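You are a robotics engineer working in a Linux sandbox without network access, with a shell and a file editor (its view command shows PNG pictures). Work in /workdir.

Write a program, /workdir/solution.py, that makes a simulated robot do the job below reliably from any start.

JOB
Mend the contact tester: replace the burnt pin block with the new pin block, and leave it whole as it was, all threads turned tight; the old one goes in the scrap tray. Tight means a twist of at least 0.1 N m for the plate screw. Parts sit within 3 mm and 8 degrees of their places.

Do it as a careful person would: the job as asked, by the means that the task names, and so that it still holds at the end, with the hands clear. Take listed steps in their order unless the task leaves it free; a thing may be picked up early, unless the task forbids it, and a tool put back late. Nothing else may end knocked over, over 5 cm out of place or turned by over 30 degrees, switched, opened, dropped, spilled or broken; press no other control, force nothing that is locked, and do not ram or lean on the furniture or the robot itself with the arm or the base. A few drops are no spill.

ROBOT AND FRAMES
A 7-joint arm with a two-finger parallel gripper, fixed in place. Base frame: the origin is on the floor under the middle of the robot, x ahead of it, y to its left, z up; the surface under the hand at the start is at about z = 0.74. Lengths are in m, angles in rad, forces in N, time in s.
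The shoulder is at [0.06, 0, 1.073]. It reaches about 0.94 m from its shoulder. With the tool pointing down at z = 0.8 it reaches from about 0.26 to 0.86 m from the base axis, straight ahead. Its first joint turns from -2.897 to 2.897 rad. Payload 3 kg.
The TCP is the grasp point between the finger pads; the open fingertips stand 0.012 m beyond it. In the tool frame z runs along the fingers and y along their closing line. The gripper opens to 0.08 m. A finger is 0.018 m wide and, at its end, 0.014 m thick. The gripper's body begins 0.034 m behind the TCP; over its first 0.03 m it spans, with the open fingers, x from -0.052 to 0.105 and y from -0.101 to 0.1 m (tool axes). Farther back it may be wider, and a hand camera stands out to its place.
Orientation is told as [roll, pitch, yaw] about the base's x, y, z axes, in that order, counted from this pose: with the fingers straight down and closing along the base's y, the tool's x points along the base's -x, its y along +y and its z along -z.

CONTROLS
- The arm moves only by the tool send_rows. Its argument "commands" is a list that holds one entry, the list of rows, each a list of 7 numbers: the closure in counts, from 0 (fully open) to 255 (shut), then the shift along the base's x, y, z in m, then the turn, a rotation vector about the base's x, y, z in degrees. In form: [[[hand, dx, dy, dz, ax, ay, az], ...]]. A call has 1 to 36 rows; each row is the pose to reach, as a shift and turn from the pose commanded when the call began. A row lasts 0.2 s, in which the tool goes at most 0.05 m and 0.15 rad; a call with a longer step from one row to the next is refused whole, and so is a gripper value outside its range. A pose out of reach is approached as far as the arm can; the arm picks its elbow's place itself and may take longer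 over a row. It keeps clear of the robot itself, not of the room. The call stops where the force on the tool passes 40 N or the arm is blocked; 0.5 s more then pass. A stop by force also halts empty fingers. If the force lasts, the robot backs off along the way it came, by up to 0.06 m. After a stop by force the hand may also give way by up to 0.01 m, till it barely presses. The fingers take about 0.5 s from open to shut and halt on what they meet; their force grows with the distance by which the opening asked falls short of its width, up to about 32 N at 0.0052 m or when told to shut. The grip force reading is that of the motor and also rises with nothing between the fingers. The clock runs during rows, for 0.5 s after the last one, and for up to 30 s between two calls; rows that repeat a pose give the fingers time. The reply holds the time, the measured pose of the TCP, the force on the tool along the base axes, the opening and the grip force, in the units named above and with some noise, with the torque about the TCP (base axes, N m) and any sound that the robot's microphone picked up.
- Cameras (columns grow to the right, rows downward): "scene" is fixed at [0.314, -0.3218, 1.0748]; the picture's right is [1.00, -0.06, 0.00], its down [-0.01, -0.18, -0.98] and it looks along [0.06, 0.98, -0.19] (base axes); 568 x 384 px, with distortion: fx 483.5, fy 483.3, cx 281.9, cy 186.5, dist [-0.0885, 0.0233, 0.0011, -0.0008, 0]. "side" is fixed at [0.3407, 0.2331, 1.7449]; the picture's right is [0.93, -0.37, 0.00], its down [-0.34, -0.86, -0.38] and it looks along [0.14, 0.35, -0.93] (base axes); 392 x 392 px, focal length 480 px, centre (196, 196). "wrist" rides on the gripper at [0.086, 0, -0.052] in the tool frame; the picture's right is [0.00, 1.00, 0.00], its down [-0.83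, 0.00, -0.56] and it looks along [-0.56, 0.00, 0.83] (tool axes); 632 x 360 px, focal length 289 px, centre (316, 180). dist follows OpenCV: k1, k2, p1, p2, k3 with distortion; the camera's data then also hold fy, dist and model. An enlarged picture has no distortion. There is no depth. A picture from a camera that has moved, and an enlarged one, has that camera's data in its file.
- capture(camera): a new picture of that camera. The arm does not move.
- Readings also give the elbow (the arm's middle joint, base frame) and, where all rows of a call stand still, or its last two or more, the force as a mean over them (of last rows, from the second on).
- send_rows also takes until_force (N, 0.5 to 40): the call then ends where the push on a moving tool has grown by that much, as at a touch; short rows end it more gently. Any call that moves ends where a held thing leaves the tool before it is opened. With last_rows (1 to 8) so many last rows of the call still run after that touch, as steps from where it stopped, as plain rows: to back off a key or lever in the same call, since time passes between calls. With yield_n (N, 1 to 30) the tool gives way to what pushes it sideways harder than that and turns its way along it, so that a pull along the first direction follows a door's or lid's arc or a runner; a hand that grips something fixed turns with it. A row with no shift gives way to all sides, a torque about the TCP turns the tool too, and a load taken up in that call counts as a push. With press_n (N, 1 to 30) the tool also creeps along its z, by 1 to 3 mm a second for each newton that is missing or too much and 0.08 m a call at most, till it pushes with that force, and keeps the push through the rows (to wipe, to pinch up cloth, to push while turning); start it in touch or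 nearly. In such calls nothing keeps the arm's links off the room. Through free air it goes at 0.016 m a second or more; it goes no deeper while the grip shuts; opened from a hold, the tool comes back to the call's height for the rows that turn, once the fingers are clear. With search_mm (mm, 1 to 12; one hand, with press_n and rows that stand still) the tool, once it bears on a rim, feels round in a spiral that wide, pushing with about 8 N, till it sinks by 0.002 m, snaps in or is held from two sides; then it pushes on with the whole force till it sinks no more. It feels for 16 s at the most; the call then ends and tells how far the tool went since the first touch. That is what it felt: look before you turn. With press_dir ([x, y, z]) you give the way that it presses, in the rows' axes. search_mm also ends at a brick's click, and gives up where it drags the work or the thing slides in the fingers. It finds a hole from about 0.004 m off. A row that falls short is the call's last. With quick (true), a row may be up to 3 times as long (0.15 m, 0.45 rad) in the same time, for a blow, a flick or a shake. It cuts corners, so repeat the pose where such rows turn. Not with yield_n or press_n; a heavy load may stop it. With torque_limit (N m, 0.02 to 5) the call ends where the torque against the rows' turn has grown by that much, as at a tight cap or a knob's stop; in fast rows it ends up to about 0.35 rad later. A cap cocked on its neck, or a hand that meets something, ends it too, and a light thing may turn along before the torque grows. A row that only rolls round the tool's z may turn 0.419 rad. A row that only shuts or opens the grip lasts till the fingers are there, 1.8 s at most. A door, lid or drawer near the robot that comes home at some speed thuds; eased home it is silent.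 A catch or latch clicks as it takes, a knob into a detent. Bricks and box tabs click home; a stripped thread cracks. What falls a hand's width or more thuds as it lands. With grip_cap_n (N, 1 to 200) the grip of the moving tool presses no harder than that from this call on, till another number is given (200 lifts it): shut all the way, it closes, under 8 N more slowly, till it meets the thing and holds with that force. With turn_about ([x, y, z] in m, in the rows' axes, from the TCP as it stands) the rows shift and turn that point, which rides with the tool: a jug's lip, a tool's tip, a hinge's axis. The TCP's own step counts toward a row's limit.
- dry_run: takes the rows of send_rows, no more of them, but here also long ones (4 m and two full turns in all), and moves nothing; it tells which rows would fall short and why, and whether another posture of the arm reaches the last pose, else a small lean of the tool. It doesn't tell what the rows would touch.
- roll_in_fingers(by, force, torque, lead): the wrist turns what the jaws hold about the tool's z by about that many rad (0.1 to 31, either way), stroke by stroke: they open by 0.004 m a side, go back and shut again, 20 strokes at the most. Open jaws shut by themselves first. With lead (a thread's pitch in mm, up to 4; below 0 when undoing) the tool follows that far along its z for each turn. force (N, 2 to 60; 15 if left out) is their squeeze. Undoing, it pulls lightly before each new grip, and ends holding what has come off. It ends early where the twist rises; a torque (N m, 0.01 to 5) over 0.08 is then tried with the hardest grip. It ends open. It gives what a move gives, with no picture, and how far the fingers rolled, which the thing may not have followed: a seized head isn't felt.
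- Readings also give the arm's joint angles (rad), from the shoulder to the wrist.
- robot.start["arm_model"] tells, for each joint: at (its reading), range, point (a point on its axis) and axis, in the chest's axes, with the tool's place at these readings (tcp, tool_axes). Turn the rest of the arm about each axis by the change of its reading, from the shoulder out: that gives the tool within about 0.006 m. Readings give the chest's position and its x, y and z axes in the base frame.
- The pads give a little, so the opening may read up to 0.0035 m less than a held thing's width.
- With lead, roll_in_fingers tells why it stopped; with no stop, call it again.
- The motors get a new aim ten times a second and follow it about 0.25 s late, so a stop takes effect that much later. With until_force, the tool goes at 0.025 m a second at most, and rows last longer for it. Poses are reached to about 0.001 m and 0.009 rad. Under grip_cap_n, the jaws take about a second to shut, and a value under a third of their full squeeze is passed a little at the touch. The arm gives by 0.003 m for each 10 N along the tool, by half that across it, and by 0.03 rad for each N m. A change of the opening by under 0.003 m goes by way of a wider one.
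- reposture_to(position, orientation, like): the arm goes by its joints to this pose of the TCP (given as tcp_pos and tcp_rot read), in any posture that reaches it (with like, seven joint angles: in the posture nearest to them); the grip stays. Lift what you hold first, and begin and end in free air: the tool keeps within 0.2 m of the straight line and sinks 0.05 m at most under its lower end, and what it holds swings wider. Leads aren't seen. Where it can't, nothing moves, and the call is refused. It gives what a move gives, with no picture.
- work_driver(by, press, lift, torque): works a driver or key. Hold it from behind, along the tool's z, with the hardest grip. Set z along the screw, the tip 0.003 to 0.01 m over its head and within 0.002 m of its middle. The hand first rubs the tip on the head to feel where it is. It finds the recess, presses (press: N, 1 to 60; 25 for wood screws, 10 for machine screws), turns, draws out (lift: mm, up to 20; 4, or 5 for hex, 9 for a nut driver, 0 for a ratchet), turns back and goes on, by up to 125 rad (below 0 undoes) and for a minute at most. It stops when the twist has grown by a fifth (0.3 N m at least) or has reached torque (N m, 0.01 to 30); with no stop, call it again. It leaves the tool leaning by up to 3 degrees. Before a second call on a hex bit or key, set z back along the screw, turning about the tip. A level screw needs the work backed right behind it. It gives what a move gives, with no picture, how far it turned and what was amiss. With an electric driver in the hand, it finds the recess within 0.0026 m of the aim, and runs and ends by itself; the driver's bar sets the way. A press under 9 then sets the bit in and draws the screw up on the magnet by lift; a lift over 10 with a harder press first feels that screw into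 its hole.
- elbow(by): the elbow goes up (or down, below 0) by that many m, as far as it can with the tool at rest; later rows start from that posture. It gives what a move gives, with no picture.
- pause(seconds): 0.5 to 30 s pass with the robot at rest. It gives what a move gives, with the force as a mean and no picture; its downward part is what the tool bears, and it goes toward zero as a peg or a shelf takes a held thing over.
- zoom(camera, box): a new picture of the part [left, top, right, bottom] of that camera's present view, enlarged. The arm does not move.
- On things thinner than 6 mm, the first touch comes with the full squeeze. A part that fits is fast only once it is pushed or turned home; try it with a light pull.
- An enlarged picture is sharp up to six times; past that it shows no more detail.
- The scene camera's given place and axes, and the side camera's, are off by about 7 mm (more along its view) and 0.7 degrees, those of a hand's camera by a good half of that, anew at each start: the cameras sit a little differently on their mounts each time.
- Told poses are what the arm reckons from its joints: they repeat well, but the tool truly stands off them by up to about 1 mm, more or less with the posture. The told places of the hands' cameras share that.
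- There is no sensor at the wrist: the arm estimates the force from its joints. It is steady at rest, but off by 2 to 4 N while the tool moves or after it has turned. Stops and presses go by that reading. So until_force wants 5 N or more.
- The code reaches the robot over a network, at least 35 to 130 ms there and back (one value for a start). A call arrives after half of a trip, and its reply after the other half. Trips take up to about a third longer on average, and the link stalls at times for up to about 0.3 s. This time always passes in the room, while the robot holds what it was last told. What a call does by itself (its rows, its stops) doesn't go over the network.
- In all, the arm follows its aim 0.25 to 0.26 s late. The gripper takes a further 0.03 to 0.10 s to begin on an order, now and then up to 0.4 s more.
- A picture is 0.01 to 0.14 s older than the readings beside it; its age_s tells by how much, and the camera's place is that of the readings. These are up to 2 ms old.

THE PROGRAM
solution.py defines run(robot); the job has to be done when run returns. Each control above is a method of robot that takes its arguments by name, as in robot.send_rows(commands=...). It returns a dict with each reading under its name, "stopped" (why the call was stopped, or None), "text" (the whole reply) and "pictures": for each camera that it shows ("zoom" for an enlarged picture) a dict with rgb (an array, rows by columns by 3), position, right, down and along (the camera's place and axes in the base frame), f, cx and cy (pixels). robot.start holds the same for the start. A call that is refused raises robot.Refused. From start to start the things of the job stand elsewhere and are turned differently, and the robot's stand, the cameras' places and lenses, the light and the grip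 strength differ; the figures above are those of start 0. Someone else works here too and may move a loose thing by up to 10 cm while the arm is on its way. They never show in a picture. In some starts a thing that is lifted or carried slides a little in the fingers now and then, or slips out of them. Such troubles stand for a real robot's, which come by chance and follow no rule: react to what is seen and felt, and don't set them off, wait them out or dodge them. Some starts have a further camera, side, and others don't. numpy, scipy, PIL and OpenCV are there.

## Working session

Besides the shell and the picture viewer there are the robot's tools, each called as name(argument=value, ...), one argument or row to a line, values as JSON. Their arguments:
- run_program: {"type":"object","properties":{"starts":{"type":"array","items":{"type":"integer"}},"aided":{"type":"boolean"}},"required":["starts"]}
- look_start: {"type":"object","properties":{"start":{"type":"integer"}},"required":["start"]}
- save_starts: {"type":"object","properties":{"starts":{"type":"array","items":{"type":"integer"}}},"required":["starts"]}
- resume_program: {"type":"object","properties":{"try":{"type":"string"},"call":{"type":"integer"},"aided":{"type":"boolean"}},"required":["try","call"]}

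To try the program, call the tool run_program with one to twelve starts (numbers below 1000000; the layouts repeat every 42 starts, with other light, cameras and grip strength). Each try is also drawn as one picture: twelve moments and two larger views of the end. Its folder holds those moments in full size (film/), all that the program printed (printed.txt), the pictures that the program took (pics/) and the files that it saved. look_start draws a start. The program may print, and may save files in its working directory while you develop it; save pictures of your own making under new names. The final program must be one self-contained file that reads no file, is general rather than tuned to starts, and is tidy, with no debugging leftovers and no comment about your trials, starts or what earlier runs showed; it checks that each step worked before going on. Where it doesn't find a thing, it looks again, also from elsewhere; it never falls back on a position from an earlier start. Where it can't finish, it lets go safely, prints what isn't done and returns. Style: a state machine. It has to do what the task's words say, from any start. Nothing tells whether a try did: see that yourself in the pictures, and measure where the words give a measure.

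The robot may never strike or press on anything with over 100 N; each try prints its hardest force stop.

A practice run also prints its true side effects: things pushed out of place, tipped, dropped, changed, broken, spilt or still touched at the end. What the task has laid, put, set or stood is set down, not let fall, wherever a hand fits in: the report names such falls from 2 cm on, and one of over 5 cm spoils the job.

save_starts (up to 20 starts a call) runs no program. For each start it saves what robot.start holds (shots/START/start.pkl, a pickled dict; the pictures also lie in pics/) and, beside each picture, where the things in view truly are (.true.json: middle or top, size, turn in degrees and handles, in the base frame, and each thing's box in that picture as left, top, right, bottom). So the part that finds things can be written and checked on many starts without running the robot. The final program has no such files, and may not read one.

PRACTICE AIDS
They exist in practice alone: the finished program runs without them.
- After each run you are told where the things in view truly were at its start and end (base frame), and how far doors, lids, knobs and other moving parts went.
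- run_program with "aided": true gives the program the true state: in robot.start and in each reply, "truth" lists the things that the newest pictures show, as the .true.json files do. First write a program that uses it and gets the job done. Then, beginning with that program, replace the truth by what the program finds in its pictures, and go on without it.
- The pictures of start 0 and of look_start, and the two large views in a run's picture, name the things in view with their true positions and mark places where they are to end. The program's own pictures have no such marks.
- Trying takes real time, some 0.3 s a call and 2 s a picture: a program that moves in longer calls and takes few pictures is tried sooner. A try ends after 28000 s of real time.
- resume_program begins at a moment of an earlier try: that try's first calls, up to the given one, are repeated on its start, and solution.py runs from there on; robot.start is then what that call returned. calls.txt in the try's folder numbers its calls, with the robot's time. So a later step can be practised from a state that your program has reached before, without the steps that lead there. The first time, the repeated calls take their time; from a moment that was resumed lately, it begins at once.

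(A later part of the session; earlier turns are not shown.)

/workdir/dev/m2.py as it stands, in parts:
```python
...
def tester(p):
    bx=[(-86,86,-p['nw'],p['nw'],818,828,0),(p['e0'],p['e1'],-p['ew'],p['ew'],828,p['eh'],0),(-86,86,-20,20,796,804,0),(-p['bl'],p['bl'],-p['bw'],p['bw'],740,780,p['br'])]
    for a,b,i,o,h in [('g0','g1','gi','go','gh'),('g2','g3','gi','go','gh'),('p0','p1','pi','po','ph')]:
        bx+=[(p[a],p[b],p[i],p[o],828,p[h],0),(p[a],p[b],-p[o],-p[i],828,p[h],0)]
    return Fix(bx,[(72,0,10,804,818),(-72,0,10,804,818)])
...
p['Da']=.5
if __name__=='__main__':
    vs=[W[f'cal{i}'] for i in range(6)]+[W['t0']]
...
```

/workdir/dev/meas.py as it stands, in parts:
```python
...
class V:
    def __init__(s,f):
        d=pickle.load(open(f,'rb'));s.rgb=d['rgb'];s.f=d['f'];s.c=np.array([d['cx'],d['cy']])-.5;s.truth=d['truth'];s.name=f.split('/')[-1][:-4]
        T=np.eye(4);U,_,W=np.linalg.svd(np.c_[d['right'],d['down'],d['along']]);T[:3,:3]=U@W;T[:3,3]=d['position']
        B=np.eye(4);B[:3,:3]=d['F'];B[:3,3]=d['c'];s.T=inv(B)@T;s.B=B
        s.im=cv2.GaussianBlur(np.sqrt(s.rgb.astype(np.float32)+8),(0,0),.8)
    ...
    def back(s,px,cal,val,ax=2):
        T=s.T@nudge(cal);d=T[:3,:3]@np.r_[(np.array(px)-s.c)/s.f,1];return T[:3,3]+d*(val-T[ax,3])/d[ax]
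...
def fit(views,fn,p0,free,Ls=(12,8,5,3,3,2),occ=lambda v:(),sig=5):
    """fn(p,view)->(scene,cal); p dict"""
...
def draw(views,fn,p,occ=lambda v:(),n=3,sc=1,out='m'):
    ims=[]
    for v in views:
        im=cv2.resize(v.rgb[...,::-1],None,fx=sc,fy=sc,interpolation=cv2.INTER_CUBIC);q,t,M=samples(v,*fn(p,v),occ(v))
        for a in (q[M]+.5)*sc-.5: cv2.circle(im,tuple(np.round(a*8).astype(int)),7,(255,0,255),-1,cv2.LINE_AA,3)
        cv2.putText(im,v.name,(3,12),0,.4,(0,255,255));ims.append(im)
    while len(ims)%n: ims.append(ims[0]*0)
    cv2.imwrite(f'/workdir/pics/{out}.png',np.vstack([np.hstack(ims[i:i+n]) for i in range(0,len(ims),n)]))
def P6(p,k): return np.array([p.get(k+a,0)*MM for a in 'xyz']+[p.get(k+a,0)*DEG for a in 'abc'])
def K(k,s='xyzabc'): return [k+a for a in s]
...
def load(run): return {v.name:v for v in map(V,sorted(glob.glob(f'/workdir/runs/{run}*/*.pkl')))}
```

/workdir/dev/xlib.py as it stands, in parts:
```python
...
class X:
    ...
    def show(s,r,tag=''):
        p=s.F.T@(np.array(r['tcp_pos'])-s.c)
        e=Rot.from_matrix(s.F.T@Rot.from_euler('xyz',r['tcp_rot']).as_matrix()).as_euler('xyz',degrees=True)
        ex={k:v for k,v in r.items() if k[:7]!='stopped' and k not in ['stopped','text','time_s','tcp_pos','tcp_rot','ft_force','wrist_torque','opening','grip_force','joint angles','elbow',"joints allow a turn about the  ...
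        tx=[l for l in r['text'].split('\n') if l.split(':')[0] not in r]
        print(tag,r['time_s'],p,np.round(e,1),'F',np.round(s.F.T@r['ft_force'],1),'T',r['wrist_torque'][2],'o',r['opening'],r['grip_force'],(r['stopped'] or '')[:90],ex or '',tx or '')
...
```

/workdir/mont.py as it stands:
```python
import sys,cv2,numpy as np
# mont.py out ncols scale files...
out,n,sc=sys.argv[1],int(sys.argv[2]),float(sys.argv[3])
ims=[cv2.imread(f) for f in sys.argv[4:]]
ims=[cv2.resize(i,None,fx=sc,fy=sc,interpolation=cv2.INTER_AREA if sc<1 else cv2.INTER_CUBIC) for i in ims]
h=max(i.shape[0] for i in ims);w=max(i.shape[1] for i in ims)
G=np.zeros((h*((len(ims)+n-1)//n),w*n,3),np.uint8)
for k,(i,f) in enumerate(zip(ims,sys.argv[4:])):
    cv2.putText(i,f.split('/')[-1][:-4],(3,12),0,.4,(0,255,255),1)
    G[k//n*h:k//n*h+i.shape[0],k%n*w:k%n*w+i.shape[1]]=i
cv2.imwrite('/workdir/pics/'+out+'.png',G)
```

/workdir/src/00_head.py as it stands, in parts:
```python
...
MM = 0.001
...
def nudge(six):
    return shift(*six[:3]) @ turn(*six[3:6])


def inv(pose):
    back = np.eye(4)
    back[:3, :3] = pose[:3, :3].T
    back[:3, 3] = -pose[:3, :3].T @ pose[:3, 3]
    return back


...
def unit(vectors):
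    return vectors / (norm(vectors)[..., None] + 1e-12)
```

View /workdir/pics/m.png

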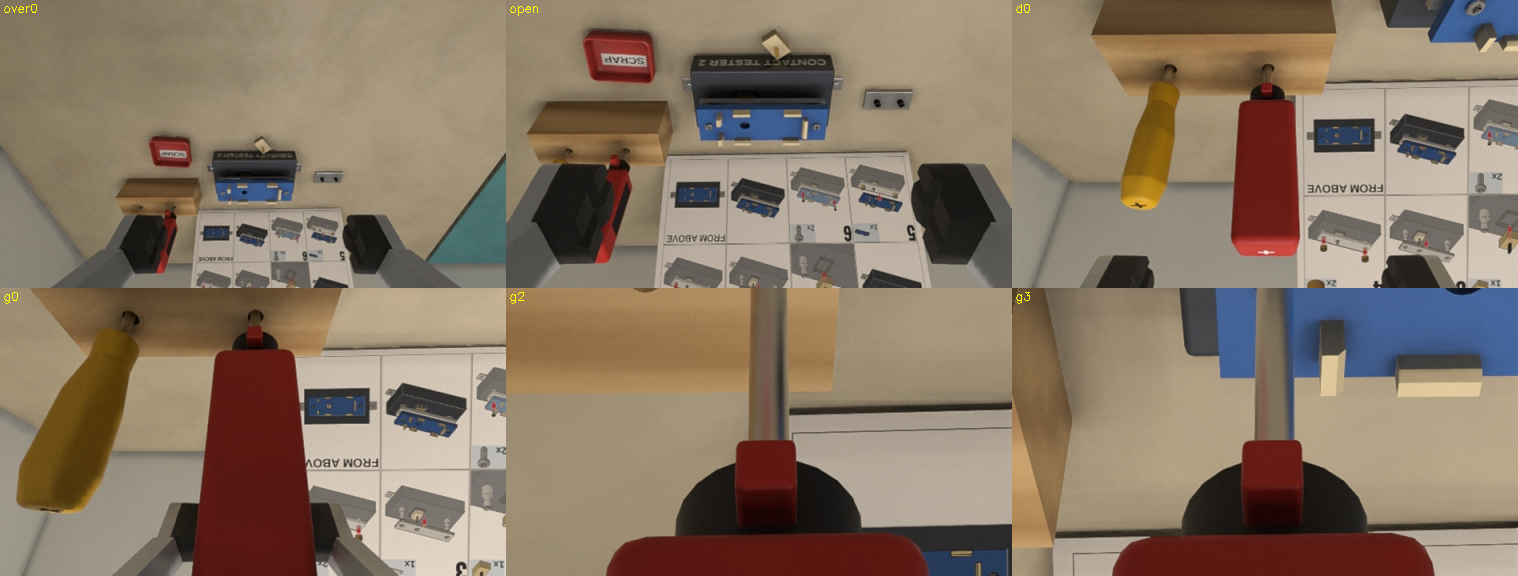

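```bash
cd /workdir/dev; cat > m4.py <<'E'
from meas import *
from m2 import tester
A=load('004');Bv=load('012');C=load('007');D=load('005')
for w,k in((A,'1'),(Bv,'2'),(C,'1'),(D,'1')):
    for v in w.values(): v.k=k
p=pickle.load(open('p2.pkl','rb'))
for a in 'xyzabc': p['C1'+a]=p['C'+a];p['C2'+a]=0;p['T1'+a]=p['T'+a];p['T2'+a]=0
p.update(bl=100,bw=55,fx=9,fz=12,fy=9,fo=14,fo2=14.5,fh=-10)
d=pickle.load(open('../shots/0/start.pkl','rb'));w=d['pictures']['wrist']
Ms=[]
for s in range(40):
    d=pickle.load(open(f'../shots/{s}/start.pkl','rb'));w=d['pictures']['wrist'];R=Rotation.from_euler('xyz',d['tcp_rot']).as_matrix()@np.diag([-1,1,-1.])
    Ms.append(np.c_[R.T@w['right'],R.T@w['down'],R.T@w['along'],R.T@(w['position']-d['tcp_pos'])])
print(np.mean(Ms,0).round(5),np.std(Ms,0).max())
MO=np.eye(4);MO[:3]=np.mean(Ms,0)
class Lines:
    def __init__(s,L): L=np.array(L,float)*MM;t=np.linspace(.1,.9,14)[:,None];s.P=np.vstack([a+(b-a)*t for a,b in L]);s.T=np.repeat(unit(L[:,1]-L[:,0]),14,0)
    def edges(s,e): return s.P,s.T,np.ones(len(s.P),bool)
    def hides(s,e,P): return np.zeros(len(P),bool)
import functools
keys='nw g0 g1 g2 g3 gi go gh e0 e1 ew eh p0 p1 pi po ph bl bw br'.split()
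tc=functools.lru_cache(50)(lambda *a:tester(dict(zip(keys,a))))
def fn(p,v):
    cal=P6(p,'C'+v.k)
    if v.name=='closed':
        x=p['fx'];return [(Lines([((x,-13,p['fz']),(x,13,p['fz']))]+[((x,s*p['fy'],p['fz']),(x,s*p['fy'],-8)) for s in(-1,1)]),v.T@inv(MO))],cal
    return [(tc(*[p[k] for k in keys]),nudge(P6(p,'T'+v.k)))],cal
if __name__=='__main__':
  vs=[Bv[f'cal{i}'] for i in range(5)]
  p=fit([Bv['open']]+vs,fn,p,K('C2')+K('T2','xyzc'),Ls=(20,16,12,8,5,3,2))
  p=fit([Bv['open']]+vs+[A[f'cal{i}'] for i in range(6)]+[A['t0']],fn,p,K('C2')+K('T2','xyzc')+K('C1')+K('T1','xyzc')+keys[:-1],Ls=(4,2))
  for v in (A['closed'],Bv['closed']):
    q=fit([v],fn,p,['fz','fy'],Ls=(25,12,6))
    v2=V('/workdir/runs/004_start37/closed.pkl');v2.T=MO
  print([np.round(v2.back(px,P6(p,'C1'),.009,0)*1000,1) for px in[(195,107),(237,109),(388,109),(433,111),(227,241),(398,242),(175,241),(449,245),(160,243),(70,358)]])
  pickle.dump(p,open('p4.pkl','wb'))
  draw([A['closed'],Bv['closed'],Bv['cal2']],fn,p)
E
time python3 m4.py
```

```text
[[ 0.0002 -0.8269 -0.5624  0.0864]
 [ 1.      0.0002  0.0001  0.    ]
 [ 0.0001 -0.5624  0.8269 -0.0517]] 0.0011265012524333852
n 5401 med 0.31 {'C2x': -0.34, 'C2y': 1.17, 'C2z': -2.67, 'C2a': 0.37, 'C2b': -0.36, 'C2c': 0.12, 'T2x': 0.52, 'T2y': 0.48, 'T2z': 0.66, 'T2c': 0.12}
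n 11667 med 0.25 {'C2x': -0.31, 'C2y': 1.89, 'C2z': -3.58, 'C2a': 0.36, 'C2b': -0.36, 'C2c': 0.11, 'T2x': 0.56, 'T2y': 0.44, 'T2z': 2.08, 'T2c': 0.14, 'C1x': -0.14, 'C1y': -2.73, 'C1z': -1.31, 'C1a': -0.21, 'C1b': 0.05, 'C1c': -0.32, 'T1x': -0.82, 'T1y': -0.5, 'T1z': -0.42, 'T1c': 0.09, 'nw': 29.01, 'g0': 16.07, 'g1': 38.25, 'g2': -50.06, 'g3': -27.84, 'gi': 24.6, 'go': 28.72, 'gh': 836.99, 'e0': -59.16, 'e1': -55.06, 'ew': 16.09, 'eh': 836.96, 'p0': 53.27, 'p1': 59.38, 'pi': 12.94, 'po': 24.1, 'ph': 842.92, 'bl': 99.62, 'bw': 54.69}
n 42 med 1.95 {'fz': 12.47, 'fy': 8.19}
n 41 med 0.53 {'fz': 10.38, 'fy': 8.28}
[array([  9. , -13.1,   9.7]), array([ 9. , -8.5,  9.5]), array([9. , 8.2, 9.6]), array([ 9. , 13.1,  9.4]), array([ 9. , -8.3, -5.6]), array([ 9. ,  8.1, -5.6]), array([  9. , -13.3,  -5.6]), array([ 9. , 13. , -5.8]), array([  9. , -14.7,  -5.8]), array([  9. , -20.9, -16. ])]
real	0m5.750s
user	0m5.276s
sys	0m0.692s
```

View /workdir/pics/m.png

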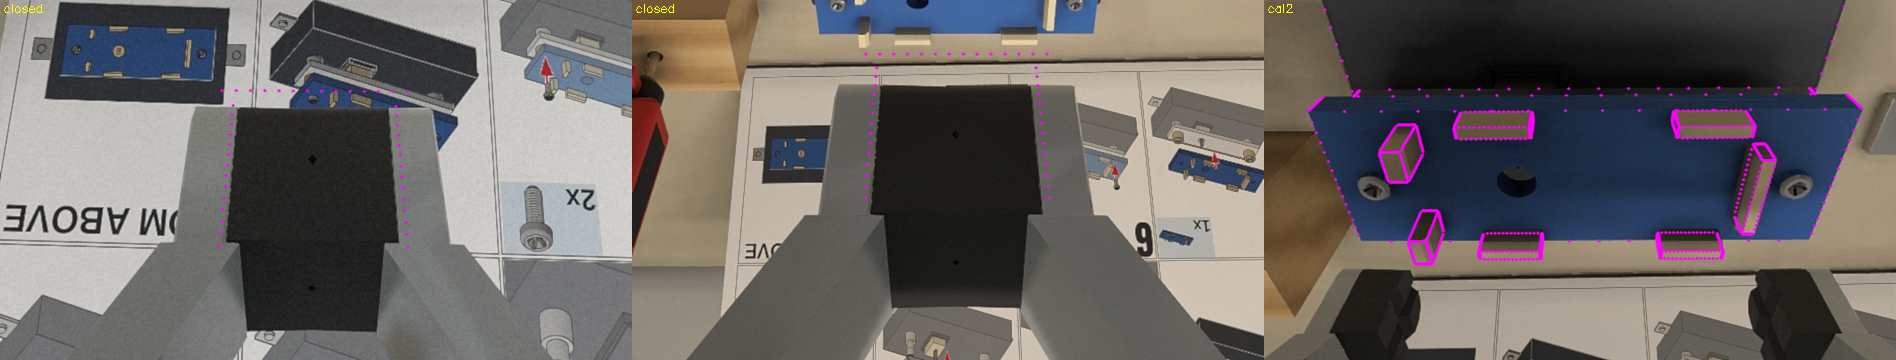

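```bash
cd /workdir
python3 mont.py a 8 .38 shots/{0..39}/pics/000_wrist.png; ls runs/012_start4/film; python3 - <<'E'
import cv2,numpy as np
a=cv2.imread('/workdir/pics/a.png');f=cv2.imread('/workdir/runs/012_start4/film.png');print(f.shape,a.shape)
f=f[int(f.shape[0]*.6):];f=cv2.resize(f,None,fx=a.shape[1]/f.shape[1],fy=a.shape[1]/f.shape[1])
cv2.imwrite('/workdir/pics/m.png',np.vstack([a,f]))
E
```

```text
00_0s.png
01_6s.png
02_12s.png
03_26s.png
04_32s.png
05_37s.png
06_43s.png
07_51s.png
08_57s.png
09_70s.png
10_76s.png
11_81s.png
(1000, 1280, 3) (685, 1920, 3)
```

View /workdir/pics/m.png

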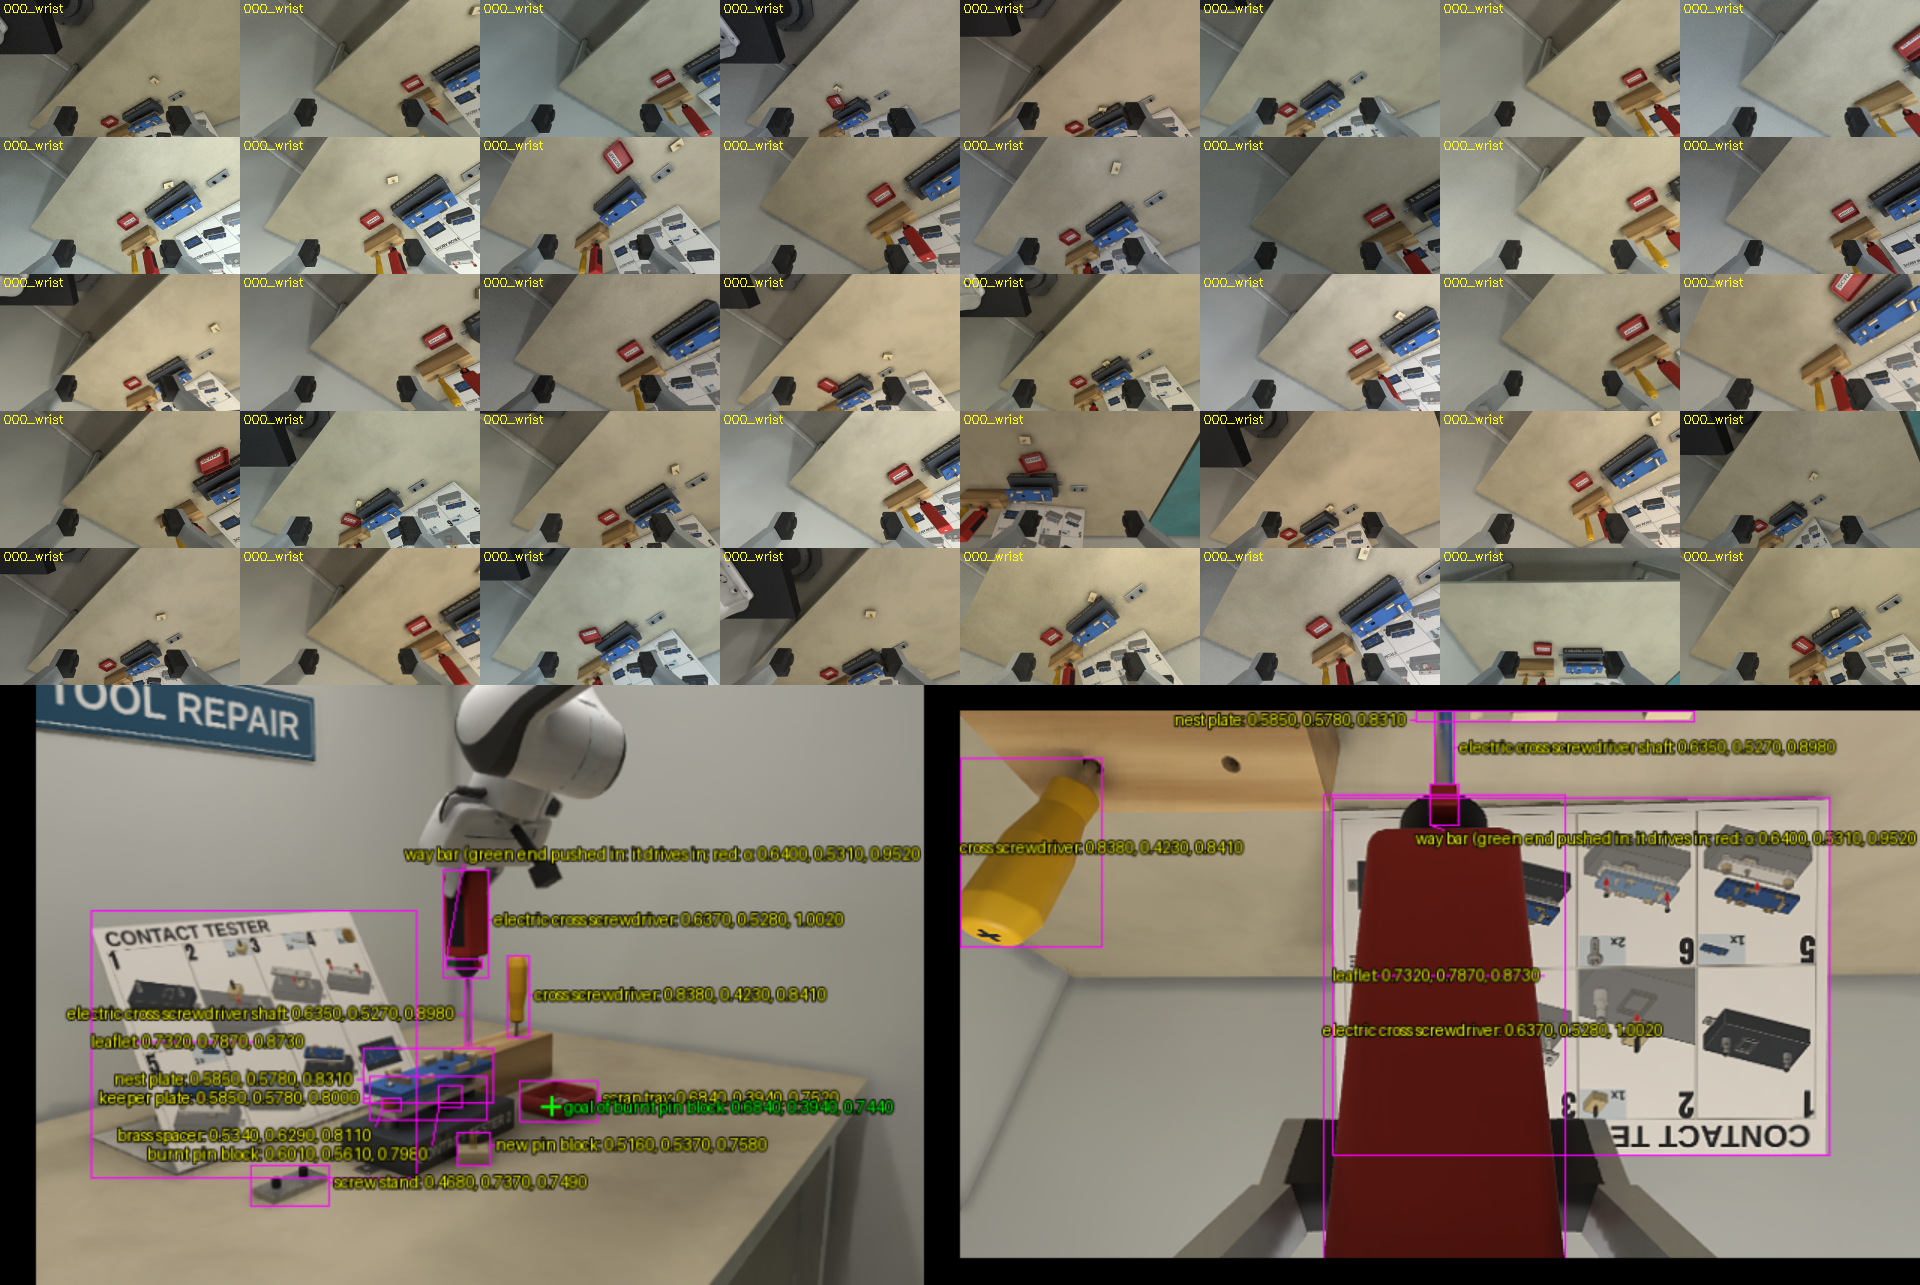

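```bash
cd /workdir; ls -la . src dev runs; cat src/00_head.py src/10_shape.py; nproc; free -g
```

```text
.:
total 52
drwxr-xr-x  8 agent agent 4096 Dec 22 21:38 .
drwxr-xr-x 22 root  root  4096 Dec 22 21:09 ..
drwxr-xr-x  2 agent agent 4096 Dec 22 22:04 dev
-rw-r--r--  1 agent agent  598 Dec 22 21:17 mont.py
drwxr-xr-x  2 agent agent 4096 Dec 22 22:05 pics
drwxr-xr-x 12 agent agent 4096 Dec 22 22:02 runs
drwxr-xr-x 42 agent agent 4096 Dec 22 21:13 shots
-rw-r--r--  1 agent agent 5113 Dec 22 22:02 solution.py
drwxr-xr-x  2 agent agent 4096 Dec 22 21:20 src
drwxr-xr-x  3 agent agent 4096 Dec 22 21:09 start0
-rw-r--r--  1 agent agent  794 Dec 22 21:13 summ.py

dev:
total 44
drwxr-xr-x 2 agent agent 4096 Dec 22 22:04 .
drwxr-xr-x 8 agent agent 4096 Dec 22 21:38 ..
-rw-r--r-- 1 agent agent 2192 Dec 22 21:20 m1.py
-rw-r--r-- 1 agent agent 2448 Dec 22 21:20 m2.py
-rw-r--r-- 1 agent agent 2139 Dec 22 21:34 m3.py
-rw-r--r-- 1 agent agent 2170 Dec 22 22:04 m4.py
-rw-r--r-- 1 agent agent 4204 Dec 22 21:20 meas.py
-rw-r--r-- 1 agent agent 1874 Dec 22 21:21 p2.pkl
-rw-r--r-- 1 agent agent 2459 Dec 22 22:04 p4.pkl
-rw-r--r-- 1 agent agent 3490 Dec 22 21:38 xlib.py

runs:
total 48
drwxr-xr-x 12 agent agent 4096 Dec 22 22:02 .
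drwxr-xr-x  8 agent agent 4096 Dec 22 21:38 ..
drwxr-xr-x  4 agent agent 4096 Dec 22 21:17 003_start37
drwxr-xr-x  4 agent agent 4096 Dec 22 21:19 004_start37
drwxr-xr-x  4 agent agent 4096 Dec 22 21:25 005_start37
drwxr-xr-x  4 agent agent 4096 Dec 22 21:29 006_start37
drwxr-xr-x  4 agent agent 4096 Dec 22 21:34 007_start37
drwxr-xr-x  4 agent agent 4096 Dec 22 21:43 008_start37
drwxr-xr-x  4 agent agent 4096 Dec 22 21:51 009_start37
drwxr-xr-x  4 agent agent 4096 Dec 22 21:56 010_start37
drwxr-xr-x  4 agent agent 4096 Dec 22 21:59 011_start37
drwxr-xr-x  4 agent agent 4096 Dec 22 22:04 012_start4

src:
total 20
drwxr-xr-x 2 agent agent 4096 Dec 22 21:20 .
drwxr-xr-x 8 agent agent 4096 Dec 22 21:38 ..
-rw-r--r-- 1 agent agent 1501 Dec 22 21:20 00_head.py
-rw-r--r-- 1 agent agent 4699 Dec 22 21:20 10_shape.py
"""Mend the contact tester: swap its burnt pin block for the new one.

The job runs as a state machine (class Job). Things are located by fitting their edges in
the wrist camera's pictures. A pose is a 4 x 4 matrix in the base frame, lengths are in m.
"""
import cv2
import numpy as np
from scipy import ndimage
from scipy.spatial.transform import Rotation

DEG = np.pi / 180
MM = 0.001


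# ---------------------------------------------------------------- poses

def shift(x=0.0, y=0.0, z=0.0):
    pose = np.eye(4)
    pose[:3, 3] = x, y, z
    return pose


def turn(x=0.0, y=0.0, z=0.0):
    pose = np.eye(4)
    pose[:3, :3] = cv2.Rodrigues(np.array([x, y, z], float))[0]
    return pose


def flat(x, y, z, yaw):
    return shift(x, y, z) @ turn(z=yaw)


def nudge(six):
    return shift(*six[:3]) @ turn(*six[3:6])


def inv(pose):
    back = np.eye(4)
    back[:3, :3] = pose[:3, :3].T
    back[:3, 3] = -pose[:3, :3].T @ pose[:3, 3]
    return back


def apply(pose, points):
    return np.asarray(points, float) @ pose[:3, :3].T + pose[:3, 3]


def rotvec(pose):
    return Rotation.from_matrix(pose[:3, :3]).as_rotvec()


def yaw_of(pose):
    return np.arctan2(pose[1, 0], pose[0, 0])


def tilt_of(pose):
    return np.arccos(np.clip(pose[2, 2], -1, 1))


def wrap(angle, period=2 * np.pi):
    return (angle + period / 2) % period - period / 2


def norm(vectors):
    return np.linalg.norm(vectors, axis=-1)


def unit(vectors):
    return vectors / (norm(vectors)[..., None] + 1e-12)


# ---------------------------------------------------------------- shapes

class Shape:
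    """A rigid thing, given in mm.

    boxes: (x0, x1, y0, y1, z0, z1, edge radius); rods: upright (x, y, radius, z0, z1);
    rings: rims of holes (x, y, radius, z, +1 if seen from above or -1 if from below).
    """

    def __init__(self, boxes=(), rods=(), rings=(), step=2.5):
        self.boxes = np.array(boxes, float).reshape(-1, 7) * MM
        self.rods = np.array(rods, float).reshape(-1, 5) * MM
        self.rings = np.array(rings, float).reshape(-1, 5) * [MM, MM, MM, MM, 1]
        self.step = step * MM
        self._sample_boxes()
        self._sample_circles()

    def _count(self, length, least):
        return max(least, int(length / self.step))

    def _sample_boxes(self):
        axes, rows = np.eye(3), []
        for box in self.boxes:
            radius = box[6]
            ends = box[:6].reshape(3, 2) + [radius, -radius]
            for a in range(3):
                b, c = (a + 1) % 3, (a + 2) % 3
                count = self._count(ends[a, 1] - ends[a, 0], 2)
                for along in np.linspace(*ends[a], count + 2)[1:-1]:
                    for i, j in np.ndindex(2, 2):
                        point = axes[a] * along + axes[b] * ends[b, i] + axes[c] * ends[c, j]
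                        rows.append([*point, *axes[a], *axes[b] * (2 * i - 1),
                                     *axes[c] * (2 * j - 1), radius])
        self._straight = np.array(rows).reshape(-1, 13)

    def _sample_circles(self):
        circles = [(*ring, 0) for ring in self.rings]
        sides, rows = [], []
        for x, y, radius, z0, z1 in self.rods:
            circles += [(x, y, radius, z0, -1, 1), (x, y, radius, z1, 1, 1)]
            for z in np.linspace(z0, z1, self._count(z1 - z0, 2) + 2)[1:-1]:
                sides += [(x, y, z, radius), (x, y, z, -radius)]
        for x, y, radius, z, facing, outer in circles:
            count = self._count(2 * np.pi * radius, 20)
            for angle in np.arange(count) * 2 * np.pi / count:
                c, s = np.cos(angle), np.sin(angle)
                rows.append([x + radius * c, y + radius * s, z, -s, c, 0,
                             0, 0, facing, c * outer, s * outer, 0, 0])
        self._rims = np.vstack([self._straight, np.array(rows).reshape(-1, 13)])
        self._sides = np.array(sides).reshape(-1, 4)

    def edges(self, eye):
        """Edge points, their directions, and which of them face the eye."""
        point, tangent, one, two, radius = np.split(self._rims, [3, 6, 9, 12], axis=1)
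        sight = unit(eye - point)
        sees_one, sees_two = (sight * one).sum(1) > 0.02, (sight * two).sum(1) > 0.02
        outward = unit(np.cross(tangent, sight))
        outward *= np.sign((outward * (one + two)).sum(1))[:, None]
        outward = np.where((sees_one & sees_two)[:, None], unit(one + two), outward)
        toward = (eye - self._sides[:, :3]) * [1, 1, 0]
        size = self._sides[:, 3:]
        near = np.clip(np.abs(size) / (norm(toward)[:, None] + 1e-9), 0, 1)
        across = np.cross([0, 0, 1.0], unit(toward)) * np.sqrt(1 - near ** 2)
        flank = self._sides[:, :3] + size * across + np.abs(size) * near * unit(toward)
        return (np.vstack([point + radius * outward, flank]),
                np.vstack([tangent, np.tile([0, 0, 1.0], (len(flank), 1))]),
                np.concatenate([sees_one | sees_two, near[:, 0] < 1]))

    def hides(self, eye, points, grow=-0.1 * MM):
        """Which of the points lie behind this shape, seen from the eye."""
        ray = eye - points
        ray = np.where(np.abs(ray) < 1e-9, 1e-9, ray)
        hidden = np.zeros(len(points), bool)
        for box in self.boxes:
            margin = grow - (0.45 * box[6] if grow < 0 else 0)
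            low, high = (box[0:6:2] - margin - points) / ray, (box[1:6:2] + margin - points) / ray
            enter, leave = np.minimum(low, high).max(1), np.maximum(low, high).min(1)
            hidden |= (enter < leave) & (leave > 0) & (enter < 1)
        for x, y, radius, z0, z1 in self.rods:
            offset = points[:, :2] - [x, y]
            a = (ray[:, :2] ** 2).sum(1)
            b = (ray[:, :2] * offset).sum(1)
            square = b * b - a * ((offset ** 2).sum(1) - (radius + grow) ** 2)
            root = np.sqrt(np.maximum(square, 0))
            low, high = (z0 - grow - points[:, 2]) / ray[:, 2], (z1 + grow - points[:, 2]) / ray[:, 2]
            enter = np.maximum((-b - root) / a, np.minimum(low, high))
            leave = np.minimum((-b + root) / a, np.maximum(low, high))
            hidden |= (square > 0) & (enter < leave) & (leave > 0) & (enter < 1)
        return hidden


2
               total        used        free      shared  buff/cache   available
Mem:               3           0           3           0           0           3
Swap:              0           0           0
```

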